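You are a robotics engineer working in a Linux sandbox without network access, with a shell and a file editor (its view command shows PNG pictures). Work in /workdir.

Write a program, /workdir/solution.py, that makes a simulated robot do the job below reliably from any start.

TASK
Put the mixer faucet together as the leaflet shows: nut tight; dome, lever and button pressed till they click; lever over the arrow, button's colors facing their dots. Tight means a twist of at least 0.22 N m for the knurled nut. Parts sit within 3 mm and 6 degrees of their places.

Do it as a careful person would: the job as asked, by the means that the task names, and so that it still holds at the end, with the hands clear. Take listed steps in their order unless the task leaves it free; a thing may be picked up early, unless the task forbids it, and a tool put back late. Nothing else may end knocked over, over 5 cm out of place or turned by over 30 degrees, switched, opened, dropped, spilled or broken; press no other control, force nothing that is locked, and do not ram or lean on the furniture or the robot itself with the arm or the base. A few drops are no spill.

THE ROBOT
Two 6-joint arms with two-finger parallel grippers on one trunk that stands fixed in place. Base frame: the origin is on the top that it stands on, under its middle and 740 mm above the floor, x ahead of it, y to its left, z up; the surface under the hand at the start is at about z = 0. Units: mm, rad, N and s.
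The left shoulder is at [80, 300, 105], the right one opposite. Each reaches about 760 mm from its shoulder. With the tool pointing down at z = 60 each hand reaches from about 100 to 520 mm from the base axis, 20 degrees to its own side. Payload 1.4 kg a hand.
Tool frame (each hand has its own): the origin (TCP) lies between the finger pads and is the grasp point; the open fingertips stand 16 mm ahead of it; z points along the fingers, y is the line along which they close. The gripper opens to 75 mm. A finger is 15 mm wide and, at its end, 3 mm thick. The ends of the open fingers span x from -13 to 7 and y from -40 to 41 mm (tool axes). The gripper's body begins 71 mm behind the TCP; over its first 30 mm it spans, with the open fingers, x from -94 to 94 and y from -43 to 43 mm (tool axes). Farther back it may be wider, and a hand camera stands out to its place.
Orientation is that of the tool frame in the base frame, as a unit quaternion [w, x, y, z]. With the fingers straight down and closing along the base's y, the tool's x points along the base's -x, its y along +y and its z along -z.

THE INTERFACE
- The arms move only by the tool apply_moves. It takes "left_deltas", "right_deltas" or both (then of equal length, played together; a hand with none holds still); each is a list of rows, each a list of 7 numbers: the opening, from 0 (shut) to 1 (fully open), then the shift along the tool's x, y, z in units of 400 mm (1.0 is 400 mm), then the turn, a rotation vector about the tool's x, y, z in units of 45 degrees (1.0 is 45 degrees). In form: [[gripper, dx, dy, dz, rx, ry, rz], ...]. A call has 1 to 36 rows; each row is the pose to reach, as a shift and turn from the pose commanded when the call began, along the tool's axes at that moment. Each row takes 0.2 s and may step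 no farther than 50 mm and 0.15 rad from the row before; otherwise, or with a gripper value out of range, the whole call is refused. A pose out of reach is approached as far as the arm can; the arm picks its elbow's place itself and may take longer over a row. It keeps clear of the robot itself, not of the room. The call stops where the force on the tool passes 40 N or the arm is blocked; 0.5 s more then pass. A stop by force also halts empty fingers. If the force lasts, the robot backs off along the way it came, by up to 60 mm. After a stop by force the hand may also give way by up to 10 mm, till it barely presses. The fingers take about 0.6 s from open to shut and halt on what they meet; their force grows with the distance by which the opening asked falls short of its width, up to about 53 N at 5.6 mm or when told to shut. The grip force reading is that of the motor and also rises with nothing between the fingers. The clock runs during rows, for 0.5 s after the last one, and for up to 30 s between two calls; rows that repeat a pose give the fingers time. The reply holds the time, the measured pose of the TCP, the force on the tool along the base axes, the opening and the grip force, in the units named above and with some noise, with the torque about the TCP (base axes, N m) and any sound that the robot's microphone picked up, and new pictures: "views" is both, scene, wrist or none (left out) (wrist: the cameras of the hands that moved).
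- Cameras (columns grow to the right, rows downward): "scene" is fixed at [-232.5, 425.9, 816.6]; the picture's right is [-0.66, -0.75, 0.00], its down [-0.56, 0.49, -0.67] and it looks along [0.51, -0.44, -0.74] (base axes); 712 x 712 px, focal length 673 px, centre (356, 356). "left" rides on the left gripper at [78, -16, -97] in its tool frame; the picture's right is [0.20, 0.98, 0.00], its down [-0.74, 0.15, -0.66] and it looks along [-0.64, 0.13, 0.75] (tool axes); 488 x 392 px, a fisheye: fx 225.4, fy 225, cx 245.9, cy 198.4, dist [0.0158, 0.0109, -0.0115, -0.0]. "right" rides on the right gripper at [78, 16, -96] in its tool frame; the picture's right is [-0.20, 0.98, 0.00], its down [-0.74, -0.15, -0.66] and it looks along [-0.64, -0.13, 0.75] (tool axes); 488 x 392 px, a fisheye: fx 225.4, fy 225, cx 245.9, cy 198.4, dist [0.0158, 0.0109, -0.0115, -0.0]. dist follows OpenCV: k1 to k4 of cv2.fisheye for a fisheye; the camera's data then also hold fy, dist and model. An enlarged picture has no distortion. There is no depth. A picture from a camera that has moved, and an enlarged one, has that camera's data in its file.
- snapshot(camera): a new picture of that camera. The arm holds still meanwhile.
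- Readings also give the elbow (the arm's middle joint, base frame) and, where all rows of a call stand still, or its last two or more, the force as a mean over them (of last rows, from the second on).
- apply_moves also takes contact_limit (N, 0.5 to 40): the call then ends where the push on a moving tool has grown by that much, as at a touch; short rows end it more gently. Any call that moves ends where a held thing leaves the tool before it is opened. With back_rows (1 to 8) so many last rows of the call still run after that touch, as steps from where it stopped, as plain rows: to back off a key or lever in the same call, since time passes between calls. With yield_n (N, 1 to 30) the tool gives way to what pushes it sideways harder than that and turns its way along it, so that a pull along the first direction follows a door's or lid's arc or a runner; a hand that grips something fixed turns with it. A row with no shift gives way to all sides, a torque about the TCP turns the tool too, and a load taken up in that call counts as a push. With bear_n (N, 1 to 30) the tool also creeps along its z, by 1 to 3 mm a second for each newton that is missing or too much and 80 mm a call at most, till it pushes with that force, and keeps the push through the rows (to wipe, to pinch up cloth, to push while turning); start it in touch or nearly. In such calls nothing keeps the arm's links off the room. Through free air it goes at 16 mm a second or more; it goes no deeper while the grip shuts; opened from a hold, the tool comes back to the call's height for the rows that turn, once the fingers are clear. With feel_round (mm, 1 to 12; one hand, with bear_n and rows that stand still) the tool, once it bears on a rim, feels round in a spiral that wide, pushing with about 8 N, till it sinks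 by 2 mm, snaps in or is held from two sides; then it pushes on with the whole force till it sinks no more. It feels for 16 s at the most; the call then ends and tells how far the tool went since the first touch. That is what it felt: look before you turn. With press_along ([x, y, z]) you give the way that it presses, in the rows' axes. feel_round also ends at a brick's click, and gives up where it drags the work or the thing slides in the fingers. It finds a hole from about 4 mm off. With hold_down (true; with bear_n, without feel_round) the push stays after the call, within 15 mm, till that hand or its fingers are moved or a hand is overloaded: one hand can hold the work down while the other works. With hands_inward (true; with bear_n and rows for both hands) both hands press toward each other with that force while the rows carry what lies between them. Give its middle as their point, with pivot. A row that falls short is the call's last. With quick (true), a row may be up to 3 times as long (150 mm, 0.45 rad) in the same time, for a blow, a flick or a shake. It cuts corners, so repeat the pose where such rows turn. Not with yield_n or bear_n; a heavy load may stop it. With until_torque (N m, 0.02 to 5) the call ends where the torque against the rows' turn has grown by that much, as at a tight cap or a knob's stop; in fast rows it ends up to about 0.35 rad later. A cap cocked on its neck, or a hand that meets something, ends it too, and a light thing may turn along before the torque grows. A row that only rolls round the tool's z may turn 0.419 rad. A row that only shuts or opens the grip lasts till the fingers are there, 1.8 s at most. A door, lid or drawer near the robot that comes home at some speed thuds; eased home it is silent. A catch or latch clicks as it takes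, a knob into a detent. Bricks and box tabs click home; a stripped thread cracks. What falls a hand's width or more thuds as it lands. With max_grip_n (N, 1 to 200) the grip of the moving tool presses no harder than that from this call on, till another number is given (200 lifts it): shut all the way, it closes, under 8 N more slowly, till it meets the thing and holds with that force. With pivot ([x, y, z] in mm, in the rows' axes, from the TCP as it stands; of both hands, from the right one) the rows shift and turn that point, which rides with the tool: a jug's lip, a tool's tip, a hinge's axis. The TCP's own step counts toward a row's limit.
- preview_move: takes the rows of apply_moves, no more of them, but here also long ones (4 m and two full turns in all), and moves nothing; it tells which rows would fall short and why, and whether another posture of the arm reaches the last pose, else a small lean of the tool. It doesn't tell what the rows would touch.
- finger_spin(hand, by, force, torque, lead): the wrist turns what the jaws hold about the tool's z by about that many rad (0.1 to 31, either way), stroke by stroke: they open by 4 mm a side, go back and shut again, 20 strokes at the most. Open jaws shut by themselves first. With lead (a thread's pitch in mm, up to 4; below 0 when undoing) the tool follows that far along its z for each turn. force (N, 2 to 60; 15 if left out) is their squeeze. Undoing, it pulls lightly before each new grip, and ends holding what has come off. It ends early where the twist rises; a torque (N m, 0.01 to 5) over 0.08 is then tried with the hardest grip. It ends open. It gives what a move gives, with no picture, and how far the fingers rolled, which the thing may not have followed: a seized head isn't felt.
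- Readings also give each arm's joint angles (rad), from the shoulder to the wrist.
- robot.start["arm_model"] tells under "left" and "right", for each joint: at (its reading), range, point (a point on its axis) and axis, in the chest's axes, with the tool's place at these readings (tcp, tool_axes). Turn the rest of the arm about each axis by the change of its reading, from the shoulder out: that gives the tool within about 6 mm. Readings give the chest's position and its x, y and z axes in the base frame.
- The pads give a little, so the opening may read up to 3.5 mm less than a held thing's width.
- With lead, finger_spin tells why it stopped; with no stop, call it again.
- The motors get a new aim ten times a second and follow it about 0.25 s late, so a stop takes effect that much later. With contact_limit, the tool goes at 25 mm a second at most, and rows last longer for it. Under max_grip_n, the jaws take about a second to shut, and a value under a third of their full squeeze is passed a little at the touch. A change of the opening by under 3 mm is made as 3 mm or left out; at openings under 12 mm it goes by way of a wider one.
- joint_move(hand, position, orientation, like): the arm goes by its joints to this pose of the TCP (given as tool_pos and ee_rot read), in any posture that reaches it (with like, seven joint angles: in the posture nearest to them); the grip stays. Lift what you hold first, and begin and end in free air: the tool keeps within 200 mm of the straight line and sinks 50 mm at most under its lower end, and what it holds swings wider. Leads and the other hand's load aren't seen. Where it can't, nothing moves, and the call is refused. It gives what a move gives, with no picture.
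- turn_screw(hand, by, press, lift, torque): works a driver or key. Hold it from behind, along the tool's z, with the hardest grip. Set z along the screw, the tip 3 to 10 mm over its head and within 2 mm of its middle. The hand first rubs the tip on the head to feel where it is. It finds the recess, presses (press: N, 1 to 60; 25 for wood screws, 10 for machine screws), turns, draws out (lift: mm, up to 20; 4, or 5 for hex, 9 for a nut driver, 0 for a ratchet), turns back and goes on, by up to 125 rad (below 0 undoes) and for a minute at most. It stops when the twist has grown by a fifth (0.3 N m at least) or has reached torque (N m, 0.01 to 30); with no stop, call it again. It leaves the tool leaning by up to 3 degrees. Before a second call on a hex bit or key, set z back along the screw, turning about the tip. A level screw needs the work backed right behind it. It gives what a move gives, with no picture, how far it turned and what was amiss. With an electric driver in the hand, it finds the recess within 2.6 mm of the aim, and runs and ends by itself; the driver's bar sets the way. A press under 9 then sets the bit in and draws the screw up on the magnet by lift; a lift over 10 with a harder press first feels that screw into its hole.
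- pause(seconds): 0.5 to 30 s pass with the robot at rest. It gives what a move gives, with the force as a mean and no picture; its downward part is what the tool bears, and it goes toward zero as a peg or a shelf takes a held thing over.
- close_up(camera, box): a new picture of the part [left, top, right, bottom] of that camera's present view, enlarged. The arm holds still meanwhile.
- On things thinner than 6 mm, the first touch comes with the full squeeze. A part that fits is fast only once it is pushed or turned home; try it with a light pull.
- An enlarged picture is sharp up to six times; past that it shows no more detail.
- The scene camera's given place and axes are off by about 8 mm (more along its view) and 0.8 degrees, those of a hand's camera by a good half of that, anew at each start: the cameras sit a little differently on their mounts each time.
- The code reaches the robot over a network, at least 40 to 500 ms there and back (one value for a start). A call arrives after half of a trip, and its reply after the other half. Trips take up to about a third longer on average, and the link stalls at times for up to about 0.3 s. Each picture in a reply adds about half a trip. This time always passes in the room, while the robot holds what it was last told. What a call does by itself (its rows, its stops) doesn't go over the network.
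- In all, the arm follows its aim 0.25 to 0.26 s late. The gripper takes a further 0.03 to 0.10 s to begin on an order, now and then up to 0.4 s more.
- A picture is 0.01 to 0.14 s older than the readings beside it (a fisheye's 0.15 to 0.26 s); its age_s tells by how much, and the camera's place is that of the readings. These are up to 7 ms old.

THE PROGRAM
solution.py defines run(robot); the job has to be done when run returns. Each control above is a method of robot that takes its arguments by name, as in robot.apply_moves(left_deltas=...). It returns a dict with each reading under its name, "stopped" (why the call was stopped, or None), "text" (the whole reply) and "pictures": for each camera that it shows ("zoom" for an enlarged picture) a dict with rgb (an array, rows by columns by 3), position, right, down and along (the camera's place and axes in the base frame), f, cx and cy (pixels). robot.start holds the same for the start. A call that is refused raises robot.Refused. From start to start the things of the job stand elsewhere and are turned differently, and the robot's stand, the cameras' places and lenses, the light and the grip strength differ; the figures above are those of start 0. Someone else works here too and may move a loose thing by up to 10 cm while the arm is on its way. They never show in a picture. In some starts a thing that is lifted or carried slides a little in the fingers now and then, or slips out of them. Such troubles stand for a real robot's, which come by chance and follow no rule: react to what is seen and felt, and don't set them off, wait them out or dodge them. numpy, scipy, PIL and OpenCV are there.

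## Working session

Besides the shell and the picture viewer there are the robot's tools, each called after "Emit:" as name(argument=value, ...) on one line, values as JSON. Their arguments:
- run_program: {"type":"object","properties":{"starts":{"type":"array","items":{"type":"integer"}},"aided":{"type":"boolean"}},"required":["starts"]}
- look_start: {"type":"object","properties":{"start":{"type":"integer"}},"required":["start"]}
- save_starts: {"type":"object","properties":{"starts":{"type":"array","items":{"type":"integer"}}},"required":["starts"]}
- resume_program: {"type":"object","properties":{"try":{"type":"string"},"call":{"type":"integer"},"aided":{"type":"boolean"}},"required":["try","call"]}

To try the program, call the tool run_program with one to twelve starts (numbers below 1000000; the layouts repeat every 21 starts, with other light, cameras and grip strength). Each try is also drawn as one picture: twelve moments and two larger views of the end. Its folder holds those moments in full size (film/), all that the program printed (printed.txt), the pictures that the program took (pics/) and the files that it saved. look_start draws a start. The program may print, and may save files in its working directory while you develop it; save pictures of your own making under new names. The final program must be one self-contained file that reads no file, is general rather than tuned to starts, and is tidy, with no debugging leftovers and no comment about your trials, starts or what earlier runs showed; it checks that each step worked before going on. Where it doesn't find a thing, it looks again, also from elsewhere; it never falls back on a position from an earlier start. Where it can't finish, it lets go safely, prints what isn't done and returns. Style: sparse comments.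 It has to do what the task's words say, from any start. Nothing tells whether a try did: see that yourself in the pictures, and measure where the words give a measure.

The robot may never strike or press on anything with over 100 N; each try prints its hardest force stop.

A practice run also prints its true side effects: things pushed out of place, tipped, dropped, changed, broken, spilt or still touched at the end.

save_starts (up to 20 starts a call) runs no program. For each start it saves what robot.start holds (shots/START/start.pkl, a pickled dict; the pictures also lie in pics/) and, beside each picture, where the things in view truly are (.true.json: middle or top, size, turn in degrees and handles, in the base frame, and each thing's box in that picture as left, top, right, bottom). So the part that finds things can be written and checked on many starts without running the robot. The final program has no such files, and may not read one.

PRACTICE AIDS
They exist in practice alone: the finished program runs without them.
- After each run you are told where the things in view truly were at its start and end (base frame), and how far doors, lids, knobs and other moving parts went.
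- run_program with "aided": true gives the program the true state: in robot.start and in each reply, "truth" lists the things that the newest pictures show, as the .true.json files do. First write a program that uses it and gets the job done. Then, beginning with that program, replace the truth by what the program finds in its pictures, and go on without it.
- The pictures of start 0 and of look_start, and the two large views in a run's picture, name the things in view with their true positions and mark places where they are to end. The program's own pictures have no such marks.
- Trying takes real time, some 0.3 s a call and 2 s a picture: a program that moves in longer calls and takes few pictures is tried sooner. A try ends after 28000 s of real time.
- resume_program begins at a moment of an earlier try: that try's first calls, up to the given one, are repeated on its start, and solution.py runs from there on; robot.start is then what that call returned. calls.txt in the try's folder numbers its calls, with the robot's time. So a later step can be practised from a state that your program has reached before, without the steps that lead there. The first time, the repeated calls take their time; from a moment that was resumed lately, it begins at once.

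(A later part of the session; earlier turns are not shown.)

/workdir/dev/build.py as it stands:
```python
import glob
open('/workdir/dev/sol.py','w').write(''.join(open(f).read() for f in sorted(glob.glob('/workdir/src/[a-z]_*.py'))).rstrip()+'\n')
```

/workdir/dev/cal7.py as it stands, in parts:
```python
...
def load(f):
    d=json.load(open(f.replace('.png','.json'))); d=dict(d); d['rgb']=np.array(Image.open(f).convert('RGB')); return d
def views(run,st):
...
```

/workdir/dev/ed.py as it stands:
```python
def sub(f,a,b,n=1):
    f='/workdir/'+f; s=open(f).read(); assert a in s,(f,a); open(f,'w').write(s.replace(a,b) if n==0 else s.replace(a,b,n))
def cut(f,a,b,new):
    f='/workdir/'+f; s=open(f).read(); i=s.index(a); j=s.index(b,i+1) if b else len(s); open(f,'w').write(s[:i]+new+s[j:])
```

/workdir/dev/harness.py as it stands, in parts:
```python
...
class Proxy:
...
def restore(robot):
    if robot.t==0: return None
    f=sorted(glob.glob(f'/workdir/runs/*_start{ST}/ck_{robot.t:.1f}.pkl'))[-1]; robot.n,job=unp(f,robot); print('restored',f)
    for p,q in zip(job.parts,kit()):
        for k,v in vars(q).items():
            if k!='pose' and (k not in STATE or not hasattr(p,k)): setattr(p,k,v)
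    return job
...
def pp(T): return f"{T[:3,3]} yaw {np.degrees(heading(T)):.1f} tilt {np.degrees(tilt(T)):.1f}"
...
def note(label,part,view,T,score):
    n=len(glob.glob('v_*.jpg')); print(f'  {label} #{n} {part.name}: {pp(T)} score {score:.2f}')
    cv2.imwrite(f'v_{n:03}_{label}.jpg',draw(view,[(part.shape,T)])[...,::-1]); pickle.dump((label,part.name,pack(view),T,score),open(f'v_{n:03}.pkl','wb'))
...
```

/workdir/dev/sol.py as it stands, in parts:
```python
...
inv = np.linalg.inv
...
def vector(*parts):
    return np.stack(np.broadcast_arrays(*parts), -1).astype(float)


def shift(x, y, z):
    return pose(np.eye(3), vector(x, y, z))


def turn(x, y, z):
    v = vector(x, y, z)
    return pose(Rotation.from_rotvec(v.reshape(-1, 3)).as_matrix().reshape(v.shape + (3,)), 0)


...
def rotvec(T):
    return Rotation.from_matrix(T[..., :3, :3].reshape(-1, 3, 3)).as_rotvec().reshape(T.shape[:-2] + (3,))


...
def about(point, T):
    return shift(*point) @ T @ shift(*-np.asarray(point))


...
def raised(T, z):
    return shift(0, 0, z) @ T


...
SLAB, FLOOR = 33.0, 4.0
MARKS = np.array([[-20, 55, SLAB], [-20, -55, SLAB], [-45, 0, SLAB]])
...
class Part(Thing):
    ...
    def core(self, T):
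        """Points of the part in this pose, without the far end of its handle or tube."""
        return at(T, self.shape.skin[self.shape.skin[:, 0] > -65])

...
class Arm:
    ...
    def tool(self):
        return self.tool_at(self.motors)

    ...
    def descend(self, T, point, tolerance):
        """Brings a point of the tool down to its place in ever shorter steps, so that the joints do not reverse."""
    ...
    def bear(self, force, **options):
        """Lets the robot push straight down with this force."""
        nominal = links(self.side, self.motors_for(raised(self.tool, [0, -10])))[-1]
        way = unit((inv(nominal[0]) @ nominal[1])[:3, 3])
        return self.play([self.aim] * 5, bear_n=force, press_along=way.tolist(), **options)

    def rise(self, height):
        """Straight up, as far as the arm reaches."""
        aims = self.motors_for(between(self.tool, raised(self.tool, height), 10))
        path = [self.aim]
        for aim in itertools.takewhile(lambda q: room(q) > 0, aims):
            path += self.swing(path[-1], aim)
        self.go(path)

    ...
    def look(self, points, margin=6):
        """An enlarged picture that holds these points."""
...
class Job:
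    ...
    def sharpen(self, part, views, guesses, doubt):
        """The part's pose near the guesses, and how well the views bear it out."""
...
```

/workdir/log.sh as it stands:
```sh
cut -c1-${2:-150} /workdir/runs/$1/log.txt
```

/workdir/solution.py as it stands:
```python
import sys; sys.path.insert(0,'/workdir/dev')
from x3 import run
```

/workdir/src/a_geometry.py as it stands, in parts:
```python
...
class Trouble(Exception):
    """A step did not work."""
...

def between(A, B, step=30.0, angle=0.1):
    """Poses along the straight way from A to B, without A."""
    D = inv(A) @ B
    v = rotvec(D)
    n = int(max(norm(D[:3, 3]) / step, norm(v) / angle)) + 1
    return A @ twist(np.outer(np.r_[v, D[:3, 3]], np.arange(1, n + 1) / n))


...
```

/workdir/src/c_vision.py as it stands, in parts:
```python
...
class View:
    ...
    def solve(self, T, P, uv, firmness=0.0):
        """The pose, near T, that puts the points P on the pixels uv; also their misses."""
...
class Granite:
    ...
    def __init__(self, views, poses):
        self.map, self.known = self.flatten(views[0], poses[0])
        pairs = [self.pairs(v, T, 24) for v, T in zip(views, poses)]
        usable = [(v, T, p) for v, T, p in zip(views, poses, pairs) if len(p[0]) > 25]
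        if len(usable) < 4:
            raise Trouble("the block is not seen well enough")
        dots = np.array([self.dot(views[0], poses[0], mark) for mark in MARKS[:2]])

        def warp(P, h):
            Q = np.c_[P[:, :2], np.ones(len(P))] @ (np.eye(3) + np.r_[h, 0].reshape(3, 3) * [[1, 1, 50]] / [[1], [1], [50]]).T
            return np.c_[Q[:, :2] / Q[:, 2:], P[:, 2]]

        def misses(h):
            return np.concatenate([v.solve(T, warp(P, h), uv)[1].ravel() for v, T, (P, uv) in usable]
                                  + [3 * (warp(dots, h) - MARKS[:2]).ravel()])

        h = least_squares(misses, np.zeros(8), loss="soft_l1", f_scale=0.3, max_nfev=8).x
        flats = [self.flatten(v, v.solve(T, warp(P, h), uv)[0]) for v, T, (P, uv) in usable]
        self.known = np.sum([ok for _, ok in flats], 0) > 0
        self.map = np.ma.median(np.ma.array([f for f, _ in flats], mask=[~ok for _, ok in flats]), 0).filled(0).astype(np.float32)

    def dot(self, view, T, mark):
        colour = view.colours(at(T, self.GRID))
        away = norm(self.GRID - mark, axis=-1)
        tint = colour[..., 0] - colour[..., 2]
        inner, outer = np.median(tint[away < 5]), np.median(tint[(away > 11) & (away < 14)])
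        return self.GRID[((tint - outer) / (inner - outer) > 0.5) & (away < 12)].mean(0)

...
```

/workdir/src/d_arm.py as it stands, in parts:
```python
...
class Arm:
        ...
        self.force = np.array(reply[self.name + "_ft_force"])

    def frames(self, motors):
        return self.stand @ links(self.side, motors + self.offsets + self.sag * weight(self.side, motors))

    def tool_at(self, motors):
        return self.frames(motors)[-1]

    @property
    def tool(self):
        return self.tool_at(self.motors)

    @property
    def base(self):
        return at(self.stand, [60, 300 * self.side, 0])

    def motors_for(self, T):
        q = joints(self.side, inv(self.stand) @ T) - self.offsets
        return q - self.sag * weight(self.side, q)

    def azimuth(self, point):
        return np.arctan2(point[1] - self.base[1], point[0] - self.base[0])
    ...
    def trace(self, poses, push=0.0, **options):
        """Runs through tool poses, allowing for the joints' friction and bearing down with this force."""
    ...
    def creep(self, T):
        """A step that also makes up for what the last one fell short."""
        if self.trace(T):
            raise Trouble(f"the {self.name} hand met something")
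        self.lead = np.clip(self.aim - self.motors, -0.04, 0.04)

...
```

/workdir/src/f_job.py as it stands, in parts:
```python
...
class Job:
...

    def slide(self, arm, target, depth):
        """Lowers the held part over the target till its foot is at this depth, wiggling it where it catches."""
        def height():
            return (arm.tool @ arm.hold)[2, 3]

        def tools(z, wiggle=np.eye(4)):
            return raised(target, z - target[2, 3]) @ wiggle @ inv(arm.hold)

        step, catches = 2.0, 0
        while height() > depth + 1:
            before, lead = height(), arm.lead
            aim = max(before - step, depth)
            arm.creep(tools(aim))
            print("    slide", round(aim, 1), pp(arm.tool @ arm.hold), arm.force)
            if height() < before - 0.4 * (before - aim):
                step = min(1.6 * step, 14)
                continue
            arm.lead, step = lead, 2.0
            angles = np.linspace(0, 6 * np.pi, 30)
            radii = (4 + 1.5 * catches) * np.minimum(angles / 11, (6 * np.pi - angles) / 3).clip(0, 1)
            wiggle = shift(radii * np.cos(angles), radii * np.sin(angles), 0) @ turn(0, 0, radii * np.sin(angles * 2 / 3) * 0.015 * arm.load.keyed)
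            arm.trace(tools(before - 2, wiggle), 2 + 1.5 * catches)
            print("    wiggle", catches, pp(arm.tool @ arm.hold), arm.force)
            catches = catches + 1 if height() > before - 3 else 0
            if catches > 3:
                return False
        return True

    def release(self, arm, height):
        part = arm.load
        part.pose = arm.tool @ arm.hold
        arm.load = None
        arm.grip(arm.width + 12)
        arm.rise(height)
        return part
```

View /tmp/m.png

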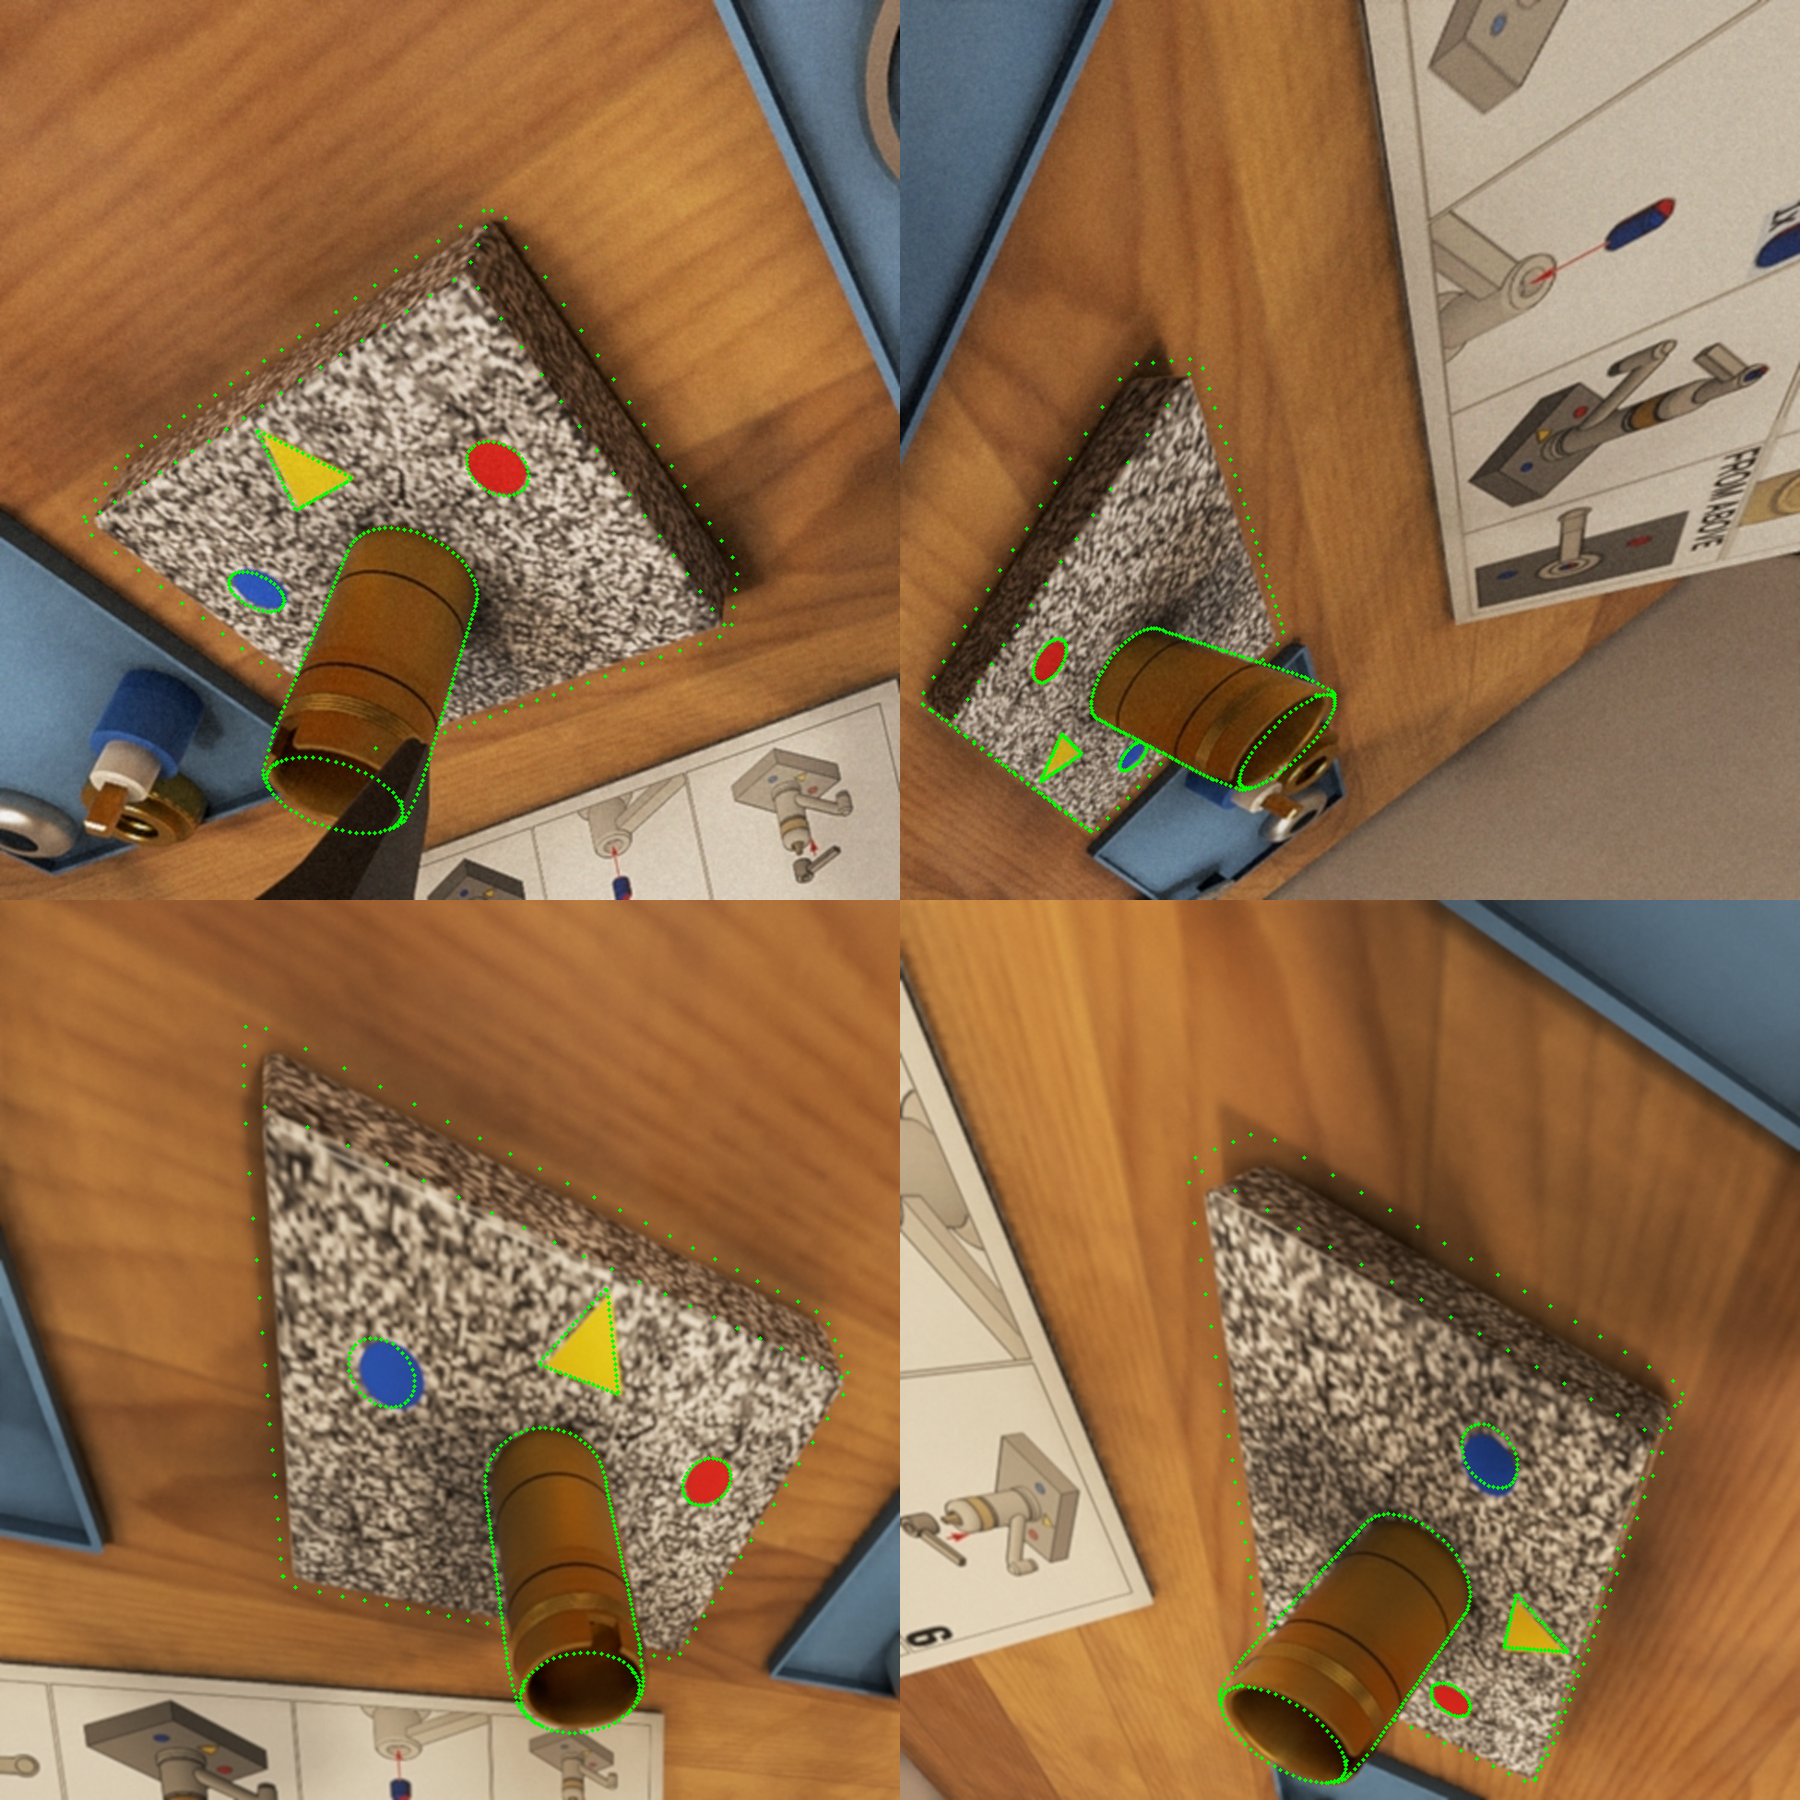

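```bash
cd /workdir/dev; python3 - <<'EOF'
from ed import *
cut('src/c_vision.py','        dots = np.array([self.dot(views[0]','        flats = [','''        dots = np.median([[self.dot(v, v.solve(T, *p)[0], mark) for mark in MARKS[:2]] for v, T, p in usable], 0)

        def warp(P, h):
            """Takes skew and perspective out of the map, and keeps the dots in their places."""
            z, (red, blue), marks = (Q[:, 0] + 1j * Q[:, 1] for Q in (P, dots, MARKS))
            z, red, blue = ((w + complex(*h[:2]) * w.conj()) / (1 + (h[2] * w.real + h[3] * w.imag) / 50) for w in (z, red, blue))
            z = marks[0] + (z - red) * (marks[1] - marks[0]) / (blue - red)
            return vector(z.real, z.imag, SLAB)

        h = least_squares(lambda h: np.concatenate([v.solve(T, warp(P, h), uv)[1].ravel() for v, T, (P, uv) in usable]),
                          np.zeros(4), loss="soft_l1", f_scale=0.3, max_nfev=12).x
''')
EOF
python3 build.py; sed -i 's/    for a,v in vs:\n//' cal7.py; python3 cal7.py 015_start1 2>&1 | tail -8;  python3 cal7.py 015_start0 2>&1 | tail -6; cd ..; ./log.sh 015_start4 | head -60
```

```text
212 0.02 [ 0.11  0.11 -0.12] [ 0.15 -0.03  0.14]
216 0.02 [0.24 0.01 0.35] [ 0.26 -0.57  0.07]
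231 0.02 [-0.34  0.18  1.01] [ 0.17 -0.56  0.2 ]
232 0.03 [ 0.29 -0.12  0.34] [-0.01 -0.67 -0.09]
223 0.02 [0.26 0.46 2.79] [ 0.38 -0.38  0.06]
206 0.02 [ 0.06 -0.03  0.29] [-0.18 -0.18 -0.13]
0.27425348166043473
0.330360534633355
195 0.01 [ 0.74 -0.86  1.72] [-0.38 -1.4  -0.11]
216 0.02 [ 0.44  0.23 -0.02] [ 0.12 -0.24  0.14]
216 0.02 [-0.3   0.14  2.32] [ 0.51 -0.23  0.05]
212 0.02 [-0.23  0.28  0.3 ] [-0.04 -0.03  0.02]
0.4370957135571401
0.4086159707858973
left arm calibrated to 0.4 mm
right arm calibrated to 0.4 mm
== CKPT call 49 t=104.7 real=85 wait=66 pics=22 calibrated
foot ring left 4.5 [ 0.  0. 43.] yaw -15.0 tilt 0.0 lean 36.0
  pre #0 foot ring: [-138.15  306.81    2.98] yaw -173.0 tilt 0.3 score 0.81
  pre #1 foot ring: [-137.43  307.      2.65] yaw -173.0 tilt 0.3 score 0.82
  pre #2 foot ring: [-136.8   307.36    2.65] yaw -173.0 tilt 0.2 score 0.80
  grasp miss [-0.77  0.07  0.12] width 54.9 [-1.2 -0.6  1.2]
   slip 0.7128067256511547 0.7215495529672294 [-0.35  0.67  0.24] [ 0.08  0.13 -0.27]
  hand #3 foot ring: [ -0.27   3.1  138.27] yaw -14.3 tilt 1.9 score 0.72
   moved in hand [0.82 0.15 0.06] [ 0.04  0.4  -0.  ]
  block [  0.11  -0.36 121.15]
== CKPT call 67 t=154.5 real=127 wait=103 pics=27 hover foot ring
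  settle [-0.6   0.02 -0.63] 8 calls [ -0.39  -0.47 123.37] yaw -15.2 tilt 0.2 F [ 0.3 -0.5 -0.6] w 54.9
    slide 121.4 [  1.83  -0.88 123.9 ] yaw -15.2 tilt 0.6 [ 0.1  0.2 -0.1]
    wiggle 0 [  1.6    1.17 122.24] yaw -15.3 tilt 0.6 [-0.7  1.7  1. ]
    slide 120.2 [  1.81   1.24 122.73] yaw -15.3 tilt 0.7 [0.5 0.1 1.6]
    wiggle 1 [  1.57   1.54 122.02] yaw -15.1 tilt 0.8 [0.  1.1 3.7]
    slide 120.0 [  2.33   1.1  122.98] yaw -15.1 tilt 0.9 [0.1 0.8 0.5]
    wiggle 2 [  2.19   1.7  122.07] yaw -14.9 tilt 1.1 [-1.4  1.4  4.7]
    slide 120.1 [  2.63   0.12 123.21] yaw -15.0 tilt 1.1 [-0.1 -0.4  0.7]
    wiggle 3 [  2.54   1.74 121.61] yaw -14.8 tilt 1.0 [-0.8  0.8  5.3]
  slid False
== CKPT call 83 t=194.8 real=167 wait=143 pics=27 in foot ring
  seat #4 foot ring: [ 2.34 -1.47 22.14] yaw -15.1 tilt 2.7 score 0.00
== CKPT call 88 t=201.5 real=176 wait=151 pics=28 done foot ring
lower glide ring left 1.4 [ 0.  0. 53.] yaw -60.0 tilt 0.0 lean 36.0
   [90] stopped in row 1 (right hand): the arm was blocked (hand on something outside); the commanded pose is now the measured one
TROUBLE the left arm stopped: stopped in row 1 (right hand): the arm was blocked (hand on something outside); the commanded pose is now the measured o
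refound [-21. 348.  15.]
lower glide ring left 1.4 [ 0.  0. 53.] yaw -60.0 tilt 0.0 lean 36.0
  pre #5 lower glide ring: [-21.14 348.31  14.65] yaw -2.0 tilt 0.3 score 0.82
  pre #6 lower glide ring: [-20.96 348.51  14.16] yaw -2.0 tilt 0.2 score 0.79
  pre #7 lower glide ring: [-20.56 348.05  14.53] yaw -2.0 tilt 0.4 score 0.76
  grasp miss [0.02 0.16 0.97] width 49.1 [-0.9  0.3  1.6]
   slip 0.6986835240537207 0.7106987451198422 [ 0.8   0.6  -0.36] [ 0.1  -0.27  0.01]
  hand #8 lower glide ring: [  0.19  -0.03 142.1 ] yaw -60.1 tilt 0.7 score 0.71
   moved in hand [ 0.57 -0.3  -0.3 ] [-0.2   0.17  0.  ]
  block [  0.07   0.48 120.62]
== CKPT call 107 t=228.7 real=213 wait=182 pics=35 hover lower glide ring
```

```bash
cd /workdir/dev; cat > x4.py <<'EOF'
from harness import *
def held(arm): return pp(arm.tool@arm.hold)+f' F {arm.force} w {arm.width}'
def run(robot):
    robot=Proxy(robot); job=restore(robot); arm,target=job.arm,job.target; part=arm.load; sol.note=lambda *a:None
    goal=lambda z,d=(0,0): shift(*d,0)@raised(target,z-target[2,3])@inv(arm.hold)
    for F,d in ((3,(3,0)),(3,(0,3)),(3,(-3,0)),(3,(0,-3)),(3,(2,2)),(3,(-2,-2)),(8,(3,0)),(8,(-3,0))):
        print('---',part.name,F,d); m=arm.descend(goal(part.entry+4,d),arm.hold[:3,3],0.8); print('  settle',held(arm))
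        t=robot.t; arm.bear(F,feel_round=5); print('  felt',held(arm),round(robot.t-t,1),'s')
        z=(arm.tool@arm.hold)[2,3]; arm.rise(138-z); print('  up',held(arm))
        guess=arm.tool@arm.hold; v=arm.look(part.core(guess),16)
        g=arm.tool@about([0,0,10],turn(0,np.linspace(-.4,.4,41),0))@arm.hold
        T,sc=job.sharpen(part,[v],g,[.04]*3+[1.2]*3); note('hand',part,v,T,sc); print('   moved',(inv(guess)@T)[:3,3],np.degrees(rotvec(inv(guess)@T)))
        arm.hold=inv(arm.tool)@T
EOF
echo "import sys; sys.path.insert(0,'/workdir/dev'); from x4 import run" > ../solution.py; grep -n "CKPT" ../runs/015_start0/log.txt; sed -n 58,64p ../runs/015_start0/calls.txt | cut -c1-150
```

```text
3:== CKPT call 47 t=101.1 real=81 wait=63 pics=22 calibrated
16:== CKPT call 61 t=134.6 real=111 wait=88 pics=27 hover foot ring
38:== CKPT call 79 t=159.9 real=135 wait=112 pics=27 in foot ring
40:== CKPT call 83 t=166.2 real=140 wait=116 pics=28 done foot ring
56:== CKPT call 101 t=198.6 real=176 wait=147 pics=33 hover lower glide ring
78:== CKPT call 119 t=223.6 real=208 wait=179 pics=33 in lower glide ring
80:== CKPT call 123 t=229.9 real=214 wait=185 pics=34 done lower glide ring
94:== CKPT call 138 t=256.6 real=246 wait=211 pics=39 hover spout
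115:== CKPT call 155 t=281.6 real=273 wait=238 pics=39 in spout
117:== CKPT call 159 t=287.5 real=279 wait=243 pics=40 done spout
131:== CKPT call 174 t=310.0 real=304 wait=263 pics=45 hover upper glide ring
146:== CKPT call 185 t=339.9 real=348 wait=307 pics=45 in upper glide ring
148:== CKPT call 189 t=346.9 real=355 wait=314 pics=46 done upper glide ring
58 130.8 s apply_moves
59 134.6 s apply_moves
60 134.7 s close_up
61 135.9 s close_up
62 137.2 s apply_moves
63 138.2 s apply_moves
64 139.2 s apply_moves
```

Emit:
resume_program(try="015_start0", call=61, aided=true)

```text
start 0: the program crashed; ended at 136 s after 0 calls; force stops 0; side effects: faucet foot is still touched; picture: runs/016_start0/film.png
truly, at the start (base frame, mm): foot ring middle [277.0, 218.0, 10.0], turned -98.0 degrees; glide ring middle [275.0, 394.0, 15.0], turned -94.0 degrees; glide ring middle [269.0, 307.0, 15.0], turned -94.0 degrees; swivel spout middle [354.0, 316.0, 57.0], turned 176.0 degrees; valve cartridge middle [352.0, -236.0, 42.0], turned -66.0 degrees; knurled nut middle [370.0, -310.0, 18.0], turned -92.0 degrees; dome cover middle [367.0, -398.0, 13.0], turned -92.0 degrees; faucet lever middle [253.0, -414.0, 11.0], turned 70.0 degrees; hot and cold button middle [299.0, -345.0, 11.0], turned -63.0 degrees; parts tray middle [311.0, 304.0, 37.0], turned -94.0 degrees; parts tray middle [328.0, -309.0, 11.0], turned -92.0 degrees; faucet block middle [315.0, -13.0, 61.0], turned -90.0 degrees; leaflet middle [572.0, -23.0, 133.0], turned -80.0 degrees
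truly, at the end (base frame, mm): foot ring middle [312.0, -13.0, 141.0], turned -105.0 degrees; glide ring middle [275.0, 394.0, 15.0], turned -94.0 degrees; glide ring middle [269.0, 307.0, 15.0], turned -94.0 degrees; swivel spout middle [354.0, 316.0, 57.0], turned 176.0 degrees; valve cartridge middle [352.0, -236.0, 42.0], turned -66.0 degrees; knurled nut middle [370.0, -310.0, 18.0], turned -92.0 degrees; dome cover middle [367.0, -398.0, 13.0], turned -92.0 degrees; faucet lever middle [253.0, -414.0, 11.0], turned 70.0 degrees; hot and cold button middle [299.0, -345.0, 11.0], turned -63.0 degrees; faucet block middle [315.0, -13.0, 61.0], turned -90.0 degrees; leaflet middle [572.0, -23.0, 133.0], turned -80.0 degrees; parts tray middle [311.0, 304.0, 37.0], turned -94.0 degrees; parts tray middle [328.0, -309.0, 11.0], turned -92.0 degrees
Traceback (most recent call last):
  File "/workdir/dev/x4.py", line 4, in run
    robot=Proxy(robot); job=restore(robot); arm,target=job.arm,job.target; part=arm.load; sol.note=lambda *a:None
                            ~~~~~~~^^^^^^^
  File "/workdir/dev/harness.py", line 37, in restore
    f=sorted(glob.glob(f'/workdir/runs/*_start{ST}/ck_{robot.t:.1f}.pkl'))[-1]; robot.n,job=unp(f,robot); print('restored',f)
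      ~~~~~~~~~~~~~~~~~~~~~~~~~~~~~~~~~~~~~~~~~~~~~~~~~~~~~~~~~~~~~~~~~~~~^^^^
IndexError: list index out of range
```

Emit:
resume_program(try="015_start0", call=59, aided=true)

```text
start 0: the program ran to its end; ended at 311 s after 58 calls; force stops 0; side effects: faucet foot is still touched; picture: runs/017_start0/film.png
truly, at the start (base frame, mm): foot ring middle [277.0, 218.0, 10.0], turned -98.0 degrees; glide ring middle [275.0, 394.0, 15.0], turned -94.0 degrees; glide ring middle [269.0, 307.0, 15.0], turned -94.0 degrees; swivel spout middle [354.0, 316.0, 57.0], turned 176.0 degrees; valve cartridge middle [352.0, -236.0, 42.0], turned -66.0 degrees; knurled nut middle [370.0, -310.0, 18.0], turned -92.0 degrees; dome cover middle [367.0, -398.0, 13.0], turned -92.0 degrees; faucet lever middle [253.0, -414.0, 11.0], turned 70.0 degrees; hot and cold button middle [299.0, -345.0, 11.0], turned -63.0 degrees; parts tray middle [311.0, 304.0, 37.0], turned -94.0 degrees; parts tray middle [328.0, -309.0, 11.0], turned -92.0 degrees; faucet block middle [315.0, -13.0, 61.0], turned -90.0 degrees; leaflet middle [572.0, -23.0, 133.0], turned -80.0 degrees
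truly, at the end (base frame, mm): foot ring middle [326.0, 2.0, 126.0], turned -114.0 degrees; glide ring middle [275.0, 394.0, 15.0], turned -94.0 degrees; glide ring middle [269.0, 307.0, 15.0], turned -94.0 degrees; swivel spout middle [354.0, 316.0, 57.0], turned 176.0 degrees; valve cartridge middle [352.0, -236.0, 42.0], turned -66.0 degrees; faucet lever middle [253.0, -414.0, 11.0], turned 70.0 degrees; faucet block middle [314.0, -14.0, 61.0], turned -89.0 degrees; leaflet middle [572.0, -23.0, 133.0], turned -80.0 degrees; parts tray middle [311.0, 304.0, 37.0], turned -94.0 degrees; parts tray middle [328.0, -309.0, 11.0], turned -92.0 degrees
```

```bash
cd /workdir; ./log.sh 017_start0 260; grep -n -B3 -A1 "198.6\|256.6" runs/015_start0/calls.txt
```

```text
restored /workdir/runs/015_start0/ck_134.6.pkl
--- foot ring 3 (3, 0)
  settle [  3.49  -0.37 124.65] yaw -15.1 tilt 0.2 F [ 1.3  0.  -0.9] w 56.6
   [67] the right tool went since the first touch: [5.9, -1.4, 0.9]
  felt [ 12.26   1.47 121.43] yaw -13.9 tilt 5.1 F [2.4 2.  3.7] w 56.4 17.8 s
  up [  8.58  -8.78 120.21] yaw -14.6 tilt 2.3 F [-0.5 -0.1  0.5] w 56.4
  hand #0 foot ring: [  8.85  -7.5  121.21] yaw -13.2 tilt 1.3 score 0.77
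   moved [-0.07  1.34  0.95] [-1.16  0.4   1.43]
--- foot ring 3 (0, 3)
  settle [ -0.78   1.27 120.78] yaw -15.2 tilt 0.8 F [-1.  -0.3 -0.6] w 56.4
   [73] the right tool went since the first touch: [7.2, -8.4, 0.8]
  felt [ 12.23  -2.07 121.13] yaw -13.7 tilt 5.5 F [0.2 2.6 3.6] w 56.4 17.7 s
  up [  6.84 -12.91 119.84] yaw -14.4 tilt 2.4 F [-0.6  0.3  0.5] w 56.4
  hand #1 foot ring: [  7.35 -11.59 120.84] yaw -12.6 tilt 1.3 score 0.71
   moved [0.15 1.45 0.95] [-1.44  0.52  1.8 ]
--- foot ring 3 (-3, 0)
  settle [ -4.36  -2.02 120.7 ] yaw -15.2 tilt 0.9 F [ 0.3 -0.2 -0.7] w 56.4
  felt [-2.68  0.39 45.  ] yaw -15.2 tilt 0.3 F [ 0.2 -0.9  0.9] w 56.4 12.6 s
  up [ -4.08  -2.36 124.46] yaw -15.2 tilt 1.9 F [-0.1  0.2 -1.3] w 56.4
  hand #2 foot ring: [ -4.07  -1.53 125.28] yaw -13.6 tilt 2.2 score 0.72
   moved [-0.22  0.78  0.84] [-0.22  0.05  1.61]
--- foot ring 3 (0, -3)
  settle [  1.06  -3.76 125.75] yaw -15.3 tilt 0.2 F [0.9 0.1 0.1] w 56.4
   [88] the right tool went since the first touch: [-1.0, -0.6, -67.9]
  felt [-0.01 -3.09 51.42] yaw -14.9 tilt 1.2 F [-1.1  1.1  1.2] w 56.4 14.2 s
  up [ -1.81  -6.12 125.37] yaw -14.8 tilt 0.9 F [-0.6 -0.9 -2.7] w 56.4
  hand #3 foot ring: [ -0.62  -3.79 126.08] yaw -13.0 tilt 1.2 score 0.74
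   moved [0.55 2.56 0.72] [-0.52  0.06  1.79]
--- foot ring 3 (2, 2)
  settle [  2.44   1.46 124.08] yaw -15.0 tilt 0.1 F [0.1 0.9 0.6] w 56.4
   [100] the right tool went since the first touch: [8.1, -8.1, 0.5]
  felt [ 12.25  -4.53 121.17] yaw -14.4 tilt 4.9 F [1.3 1.7 3.7] w 56.4 17.0 s
  up [  5.59 -13.3  119.82] yaw -14.7 tilt 2.0 F [-0.1 -0.1 -0.2] w 56.4
  hand #4 foot ring: [  6.01 -11.87 121.  ] yaw -12.4 tilt 1.0 score 0.69
   moved [0.04 1.53 1.13] [-1.66  0.69  2.37]
--- foot ring 3 (-2, -2)
  settle [ -3.36  -3.96 120.53] yaw -14.9 tilt 0.9 F [ 0.1 -0.2  0.1] w 56.4
   [106] the right tool went since the first touch: [-1.4, -1.4, -73.7]
  felt [-1.18 -3.36 45.67] yaw -15.2 tilt 0.3 F [-0.2 -0.9 -0.2] w 56.4 14.6 s
  up [ -1.95  -4.54 126.23] yaw -15.2 tilt 1.3 F [-0.1  0.2 -2.1] w 56.4
  hand #5 foot ring: [ -2.15  -5.58 124.76] yaw -11.9 tilt 8.3 score 0.62
   moved [ 0.1  -1.03 -1.49] [-5.87  3.69  3.5 ]
--- foot ring 8 (3, 0)
  settle [  3.27  -0.06 125.71] yaw -15.2 tilt 0.2 F [1.2 1.3 0.1] w 56.4
   [113] the right tool went since the first touch: [2.3, 5.0, -4.2] | stopped in row 5 (right hand): it sank and bears again, or is held from two sides; the commanded pose is now the measured one
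  felt [ 14.9   16.86 118.18] yaw -15.4 tilt 11.1 F [-0.6 -0.7  0.5] w 56.2 9.1 s
  up [ 12.2   13.2  122.97] yaw -15.3 tilt 8.8 F [ 0.2 -0.9 -1. ] w 56.2
  hand #6 foot ring: [ 14.52  15.74 125.09] yaw -12.2 tilt 4.7 score 0.61
   moved [1.68 3.31 1.58] [-3.66  1.75  2.85]
--- foot ring 8 (-3, 0)
  settle [ -2.21  -0.15 124.52] yaw -14.8 tilt 0.4 F [ 0.4 -0.9 -1.5] w 56.2
   [117] the right tool went since the first touch: [2.7, 5.9, -2.0]
  felt [ 12.11  18.24 115.13] yaw -17.5 tilt 13.8 F [0.5 1.2 7.5] w 55.4 20.2 s
  up [  9.91  14.87 115.3 ] yaw -16.8 tilt 10.2 F [1.5 0.1 3.2] w 55.4
  hand #7 foot ring: [ 10.96  12.64 113.37] yaw -14.1 tilt 8.6 score 0.41
   moved [ 1.54 -2.14 -1.7 ] [-1.23  1.31  2.57]
96-96 188.7 s apply_moves
97-97 190.3 s apply_moves
98-98 192.6 s apply_moves
99:99 198.6 s apply_moves
100-100 198.7 s close_up
--
133-133 247.6 s apply_moves
134-134 248.7 s apply_moves
135-135 250.9 s apply_moves
136:136 256.6 s apply_moves
137-137 256.7 s close_up
```

```bash
cd /workdir/dev; python3 - <<'EOF'
from ed import *
cut('src/f_job.py','    def slide(self','    def release(','''    def slide(self, arm, target, depth):
        """Lowers the held part over the target till its foot is at this depth, wiggling it where it catches."""
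        step = 6.0
        while arm.carried[2, 3] > depth + 2:
            before, lead = arm.carried[2, 3], arm.lead
            aim = max(before - step, depth - 1)
            arm.creep(at_height(target, np.linspace(before, aim, 4)[1:]) @ inv(arm.hold))
            print("    slide", round(aim, 1), pp(arm.carried), arm.force)
            if arm.carried[2, 3] < before - 0.4 * (before - aim):
                step = min(step + 3, 15)
            else:
                arm.lead, step = lead, 6.0
                if not self.wiggle(arm, target):
                    return False
        return True

    def wiggle(self, arm, target):
        """Circles the held part under a light push, ever wider, till it sinks."""
        top, centre = arm.carried[2, 3], np.zeros(2)
        angles = np.linspace(0, 7 * np.pi, 35)
        for radius, push in ((4, 2), (6, 2.5), (8, 2.5), (10, 3), (12, 3), (9, 5)):
            radii = radius * np.minimum(0.4 + angles / 12, (7 * np.pi - angles) / 9).clip(0, 1)
            circling = shift(centre[0] + radii * np.cos(angles), centre[1] + radii * np.sin(angles), 0)
            rocking = turn(0, 0, 0.012 * radii * np.sin(angles * 0.6) * arm.load.keyed)
            arm.trace(circling @ at_height(target, top) @ rocking @ inv(arm.hold), push)
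            print("    wiggle", radius, pp(arm.carried), arm.force)
            if arm.carried[2, 3] < top - 2.5:
                return True
            centre += 0.7 * (target - arm.carried)[:2, 3]
        return False

''')
sub('src/a_geometry.py','def between(','''def at_height(T, z):
    return raised(T, z - T[2, 3])


def between(''')
sub('src/d_arm.py','''    @property
    def base(self):''','''    @property
    def carried(self):
        return self.tool @ self.hold

    @property
    def base(self):''')
sub('src/d_arm.py','''        if self.trace(T):
            raise Trouble(f"the {self.name} hand met something")''','''        if self.trace(T):
            raise Trouble(f"the {self.name} hand met something")''')
EOF
python3 build.py; cat > x4.py <<'EOF'
from harness import *
def held(arm): return pp(arm.tool@arm.hold)+f' F {arm.force} w {arm.width}'
def run(robot):
    robot=Proxy(robot); job=restore(robot); arm,target=job.arm,job.target; part=arm.load; sol.note=lambda *a:None
    goal=lambda z,d=(0,0): shift(*d,0)@at_height(target,z)@inv(arm.hold)
    for d in ((3,0),(0,3),(-3,0),(0,-3),(2,2),(-2,-2),(0,0),(0,0)):
        print('---',part.name,d); m=arm.descend(goal(part.entry+3,d),arm.hold[:3,3],0.8); print('  settle',held(arm))
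        t=robot.t; ok=job.slide(arm,shift(*d,0)@target,90); print('  slid',ok,held(arm),round(robot.t-t,1),'s')
        arm.trace([goal(z,arm.carried[:2,3]) for z in np.linspace(arm.carried[2,3],137,6)]); arm.creep(goal(137,d)); print('  up',held(arm))
        guess=arm.tool@arm.hold; v=arm.look(part.core(guess),16)
        g=arm.tool@about([0,0,10],turn(0,np.linspace(-.2,.2,41),0))@arm.hold
        T,sc=job.sharpen(part,[v],g,[.04]*3+[1.2]*3); note('hand',part,v,T,sc); print('   moved',(inv(guess)@T)[:3,3],np.degrees(rotvec(inv(guess)@T)))
        if not part.keyed: arm.hold=inv(arm.tool)@T
EOF
```

```text
(no output)
```

Emit:
resume_program(try="015_start0", call=59, aided=true)

```text
start 0: the program ran to its end; ended at 342 s after 115 calls; force stops 0; side effects: faucet foot is still touched; picture: runs/018_start0/film.png
truly, at the start (base frame, mm): foot ring middle [277.0, 218.0, 10.0], turned -98.0 degrees; glide ring middle [275.0, 394.0, 15.0], turned -94.0 degrees; glide ring middle [269.0, 307.0, 15.0], turned -94.0 degrees; swivel spout middle [354.0, 316.0, 57.0], turned 176.0 degrees; valve cartridge middle [352.0, -236.0, 42.0], turned -66.0 degrees; knurled nut middle [370.0, -310.0, 18.0], turned -92.0 degrees; dome cover middle [367.0, -398.0, 13.0], turned -92.0 degrees; faucet lever middle [253.0, -414.0, 11.0], turned 70.0 degrees; hot and cold button middle [299.0, -345.0, 11.0], turned -63.0 degrees; parts tray middle [311.0, 304.0, 37.0], turned -94.0 degrees; parts tray middle [328.0, -309.0, 11.0], turned -92.0 degrees; faucet block middle [315.0, -13.0, 61.0], turned -90.0 degrees; leaflet middle [572.0, -23.0, 133.0], turned -80.0 degrees
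truly, at the end (base frame, mm): foot ring middle [318.0, -10.0, 137.0], turned -108.0 degrees; glide ring middle [275.0, 394.0, 15.0], turned -94.0 degrees; glide ring middle [269.0, 307.0, 15.0], turned -94.0 degrees; swivel spout middle [354.0, 316.0, 57.0], turned 176.0 degrees; valve cartridge middle [352.0, -236.0, 42.0], turned -66.0 degrees; knurled nut middle [370.0, -310.0, 18.0], turned -92.0 degrees; dome cover middle [367.0, -398.0, 13.0], turned -92.0 degrees; faucet lever middle [253.0, -414.0, 11.0], turned 70.0 degrees; hot and cold button middle [299.0, -345.0, 11.0], turned -63.0 degrees; faucet block middle [315.0, -13.0, 61.0], turned -90.0 degrees; leaflet middle [572.0, -23.0, 133.0], turned -80.0 degrees; parts tray middle [311.0, 304.0, 37.0], turned -94.0 degrees; parts tray middle [328.0, -309.0, 11.0], turned -92.0 degrees
```

```bash
cd /workdir; ./log.sh 018_start0 200
```

```text
restored /workdir/runs/015_start0/ck_134.6.pkl
--- foot ring (3, 0)
  settle [  3.73   0.18 122.63] yaw -14.8 tilt 0.0 F [ 1.4  0.  -0.9] w 56.6
    slide 116.6 [  4.98   2.33 120.68] yaw -14.8 tilt 0.8 [0.9 0.8 2.2]
    wiggle 4 [  4.2    0.69 120.07] yaw -15.4 tilt 0.2 [-0.1  0.2  1.3]
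    wiggle 6 [  2.85  -0.68 120.05] yaw -15.4 tilt 0.3 [-1.4  0.2  2.6]
    wiggle 8 [ -1.35  -1.54 108.46] yaw -14.7 tilt 1.8 [-0.4  1.  -1.3]
    slide 102.5 [  0.37  -1.81 100.4 ] yaw -14.9 tilt 1.2 [ 1.   0.7 -0.5]
    slide 91.4 [ 0.53 -1.6  90.24] yaw -14.9 tilt 0.5 [-0.2  0.3  0.7]
  slid True [ 0.53 -1.6  90.24] yaw -14.9 tilt 0.5 F [-0.2  0.3  0.7] w 56.4 27.5 s
  up [  6.83   2.71 133.02] yaw -15.3 tilt 1.0 F [-0.4 -0.7 -1.3] w 56.4
  hand #0 foot ring: [  7.18   3.81 133.86] yaw -15.0 tilt 0.9 score 0.76
   moved [0.06 1.16 0.82] [-0.16 -0.07  0.37]
--- foot ring (0, 3)
  settle [  1.4    3.18 123.81] yaw -15.1 tilt 0.4 F [0.6 1.8 0.5] w 56.4
    slide 117.8 [ -0.07   2.4  121.27] yaw -14.9 tilt 0.1 [-0.3  1.7  0.6]
    slide 112.3 [  3.47   7.1  121.03] yaw -14.9 tilt 2.0 [0.3 0.9 3.7]
    wiggle 4 [  1.43   4.93 120.35] yaw -15.0 tilt 0.6 [0.1 0.3 2.4]
    wiggle 6 [  0.03   1.41 119.94] yaw -15.1 tilt 0.2 [-0.4 -0.1  2.4]
    wiggle 8 [ -2.41  -1.16 107.62] yaw -15.0 tilt 1.8 [ 0.6 -0.5 -1. ]
    slide 101.6 [-1.47 -0.32 98.34] yaw -15.0 tilt 1.1 [-0.1  0.1 -0.1]
    slide 89.3 [-1.04 -0.38 89.79] yaw -15.1 tilt 0.5 [-1.  -1.8  0.5]
  slid True [-1.04 -0.38 89.79] yaw -15.1 tilt 0.5 F [-1.  -1.8  0.5] w 56.4 28.9 s
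  up [  3.65   5.48 132.42] yaw -15.0 tilt 0.7 F [ 0.  -0.7 -0.9] w 56.4
  hand #1 foot ring: [  4.58   7.46 133.05] yaw -14.6 tilt 0.5 score 0.76
   moved [0.39 2.15 0.6 ] [-0.27  0.04  0.35]
--- foot ring (-3, 0)
  settle [ -2.31  -0.82 124.15] yaw -15.3 tilt 0.2 F [0.4 1.  0.2] w 56.4
    slide 118.1 [ -1.45   0.26 120.52] yaw -15.3 tilt 0.4 [ 0.6 -1.   0.2]
    slide 111.5 [ -1.37  -0.29 112.08] yaw -15.0 tilt 0.3 [0.  0.1 0.8]
    slide 100.1 [ -2.29   0.07 101.63] yaw -15.0 tilt 0.2 [ 0.3 -0.2  0.7]
    slide 89 [-1.97  0.17 89.48] yaw -15.1 tilt 0.3 [-0.1 -0.3  0.1]
  slid True [-1.97  0.17 89.48] yaw -15.1 tilt 0.3 F [-0.1 -0.3  0.1] w 56.4 5.5 s
  up [ -3.94  -1.68 122.81] yaw -14.9 tilt 1.7 F [-0.2  0.  -1.9] w 56.4
  hand #2 foot ring: [ -3.1   -0.07 123.62] yaw -14.5 tilt 1.7 score 0.76
   moved [0.39 1.74 0.87] [-0.02  0.01  0.33]
--- foot ring (0, -3)
  settle [  0.81  -3.83 124.77] yaw -15.3 tilt 0.2 F [-0.1  1.   0.5] w 56.4
    slide 118.8 [  0.94  -3.38 120.62] yaw -15.3 tilt 0.3 [0.8 1.9 0.5]
    slide 111.6 [  0.09  -1.74 114.69] yaw -14.8 tilt 0.7 [0.7 1.4 0.2]
    slide 102.7 [ -0.44  -1.57 106.21] yaw -14.7 tilt 0.6 [-0.2 -0.4  0.9]
    slide 91.2 [ 0.26 -2.21 92.26] yaw -14.9 tilt 0.2 [0.5 0.5 0.5]
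    slide 89 [ 0.08 -2.07 88.83] yaw -15.0 tilt 0.5 [-0.4  1.4  0.6]
  slid True [ 0.08 -2.07 88.83] yaw -15.0 tilt 0.5 F [-0.4  1.4  0.6] w 56.4 7.0 s
  up [  0.95  -7.25 123.62] yaw -15.6 tilt 2.1 F [ 0.8  0.2 -1.2] w 56.4
  hand #3 foot ring: [  1.43  -5.7  124.4 ] yaw -15.2 tilt 2.2 score 0.73
   moved [0.04 1.59 0.83] [-0.1   0.04  0.36]
--- foot ring (2, 2)
  settle [  2.53   1.37 124.67] yaw -15.2 tilt 0.1 F [ 0.5 -0.8  0.4] w 56.4
    slide 118.7 [  2.62   1.95 120.44] yaw -15.2 tilt 0.4 [0.  0.5 0.2]
    slide 111.4 [  4.86   5.26 120.47] yaw -15.0 tilt 1.4 [-0.5 -1.   2.7]
    wiggle 4 [  4.46   4.8  120.11] yaw -14.4 tilt 0.8 [0.  0.  1.6]
    wiggle 6 [  1.97   0.64 120.26] yaw -14.9 tilt 0.3 [-1.5 -0.7  2.5]
    wiggle 8 [ -2.01  -1.28 105.89] yaw -14.4 tilt 1.9 [ 0.1  1.  -1.9]
    slide 99.9 [-0.54 -0.71 96.9 ] yaw -14.4 tilt 1.1 [ 0.5 -0.6  1. ]
    slide 89 [-0.19 -0.58 88.08] yaw -15.1 tilt 0.8 [-0.4 -1.5  0.7]
  slid True [-0.19 -0.58 88.08] yaw -15.1 tilt 0.8 F [-0.4 -1.5  0.7] w 56.4 29.2 s
  up [  3.28   2.23 129.28] yaw -15.2 tilt 0.2 F [ 0.  -1.3 -1.5] w 56.4
  hand #4 foot ring: [  3.7    3.08 130.31] yaw -14.8 tilt 0.5 score 0.76
   moved [0.18 0.93 1.04] [-0.32  0.05  0.41]
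--- foot ring (-2, -2)
  settle [ -2.21  -2.33 124.52] yaw -15.0 tilt 0.2 F [ 0.1 -0.6  0.4] w 56.4
    slide 118.5 [ -1.08  -1.58 118.51] yaw -15.1 tilt 0.3 [ 0.4 -0.2 -0.3]
    slide 109.5 [ -1.56  -1.48 108.  ] yaw -15.1 tilt 0.1 [ 0.7  1.2 -0.3]
    slide 96.0 [-1.88 -1.24 98.28] yaw -15.0 tilt 0.4 [0.  0.3 0.1]
    slide 89 [-0.95 -2.09 88.98] yaw -15.2 tilt 0.3 [0.5 1.  1.1]
  slid True [-0.95 -2.09 88.98] yaw -15.2 tilt 0.3 F [0.5 1.  1.1] w 56.4 5.6 s
  up [ -2.45  -3.87 124.21] yaw -15.0 tilt 1.4 F [-0.7 -0.5 -0.9] w 56.4
  hand #5 foot ring: [ -1.22  -2.02 125.04] yaw -14.4 tilt 1.5 score 0.75
   moved [0.71 2.08 0.88] [-0.06  0.02  0.54]
--- foot ring (0, 0)
  settle [  0.74  -0.67 123.35] yaw -15.3 tilt 0.1 F [-0.6  0.4 -1.5] w 56.4
    slide 117.3 [  1.08  -0.07 121.73] yaw -15.3 tilt 0.2 [0.1 0.5 0.3]
    wiggle 4 [ -1.14  -1.47 113.43] yaw -14.9 tilt 1.4 [ 1.1  0.3 -0.6]
    slide 107.4 [ -0.09  -0.84 105.14] yaw -15.0 tilt 0.6 [0.6 0.9 0.3]
    slide 96.1 [ 0.1  -1.17 98.65] yaw -15.0 tilt 0.4 [ 1.  -0.2  1.4]
    slide 89 [ 0.27 -0.97 90.93] yaw -15.0 tilt 0.4 [0.  0.2 0.7]
  slid True [ 0.27 -0.97 90.93] yaw -15.0 tilt 0.4 F [0.  0.2 0.7] w 56.4 13.4 s
  up [  2.63   2.07 126.85] yaw -14.9 tilt 0.1 F [ 0.5  0.5 -1.5] w 56.4
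  hand #6 foot ring: [  2.93   3.69 127.67] yaw -14.4 tilt 0.1 score 0.77
   moved [-0.13  1.64  0.81] [-0.01 -0.01  0.49]
--- foot ring (0, 0)
  settle [  1.16  -0.7  121.16] yaw -15.1 tilt 0.3 F [-0.2 -1.  -0.7] w 56.4
    slide 115.2 [  0.18  -0.7  118.87] yaw -15.1 tilt 0.4 [-0.2  0.2  1.4]
    wiggle 4 [ -1.53  -1.44 110.42] yaw -14.8 tilt 1.6 [-0.3  1.4 -1.9]
    slide 104.4 [ -0.54  -0.52 104.75] yaw -14.8 tilt 1.2 [-0.6  1.3  0.5]
    slide 95.7 [ 0.1  -1.06 92.72] yaw -14.9 tilt 0.5 [0.6 0.2 1.5]
    slide 89 [ 0.09 -1.19 90.66] yaw -15.3 tilt 0.2 [-0.1  0.9  0.7]
  slid True [ 0.09 -1.19 90.66] yaw -15.3 tilt 0.2 F [-0.1  0.9  0.7] w 56.4 13.4 s
  up [  3.27   1.28 130.84] yaw -15.3 tilt 0.5 F [-0.3  0.1 -1.5] w 56.4
  hand #7 foot ring: [  3.74   2.87 131.74] yaw -14.7 tilt 0.4 score 0.74
   moved [0.03 1.66 0.89] [-0.08 -0.    0.54]
```

```bash
cd /workdir/dev; sed -i 's/shift(\*d,0)@target,90)/shift(*d,0)@target,90 if not part.keyed else 44)/; s/for d in ((3,0),(0,3),(-3,0),(0,-3),(2,2),(-2,-2),(0,0),(0,0))/for d in ((3,0),(0,3),(-3,0),(0,-3),(0,0))/; s/np.linspace(arm.carried\[2,3\],137,6)/np.linspace(arm.carried[2,3],137,12)/' x4.py
```

```text
(no output)
```

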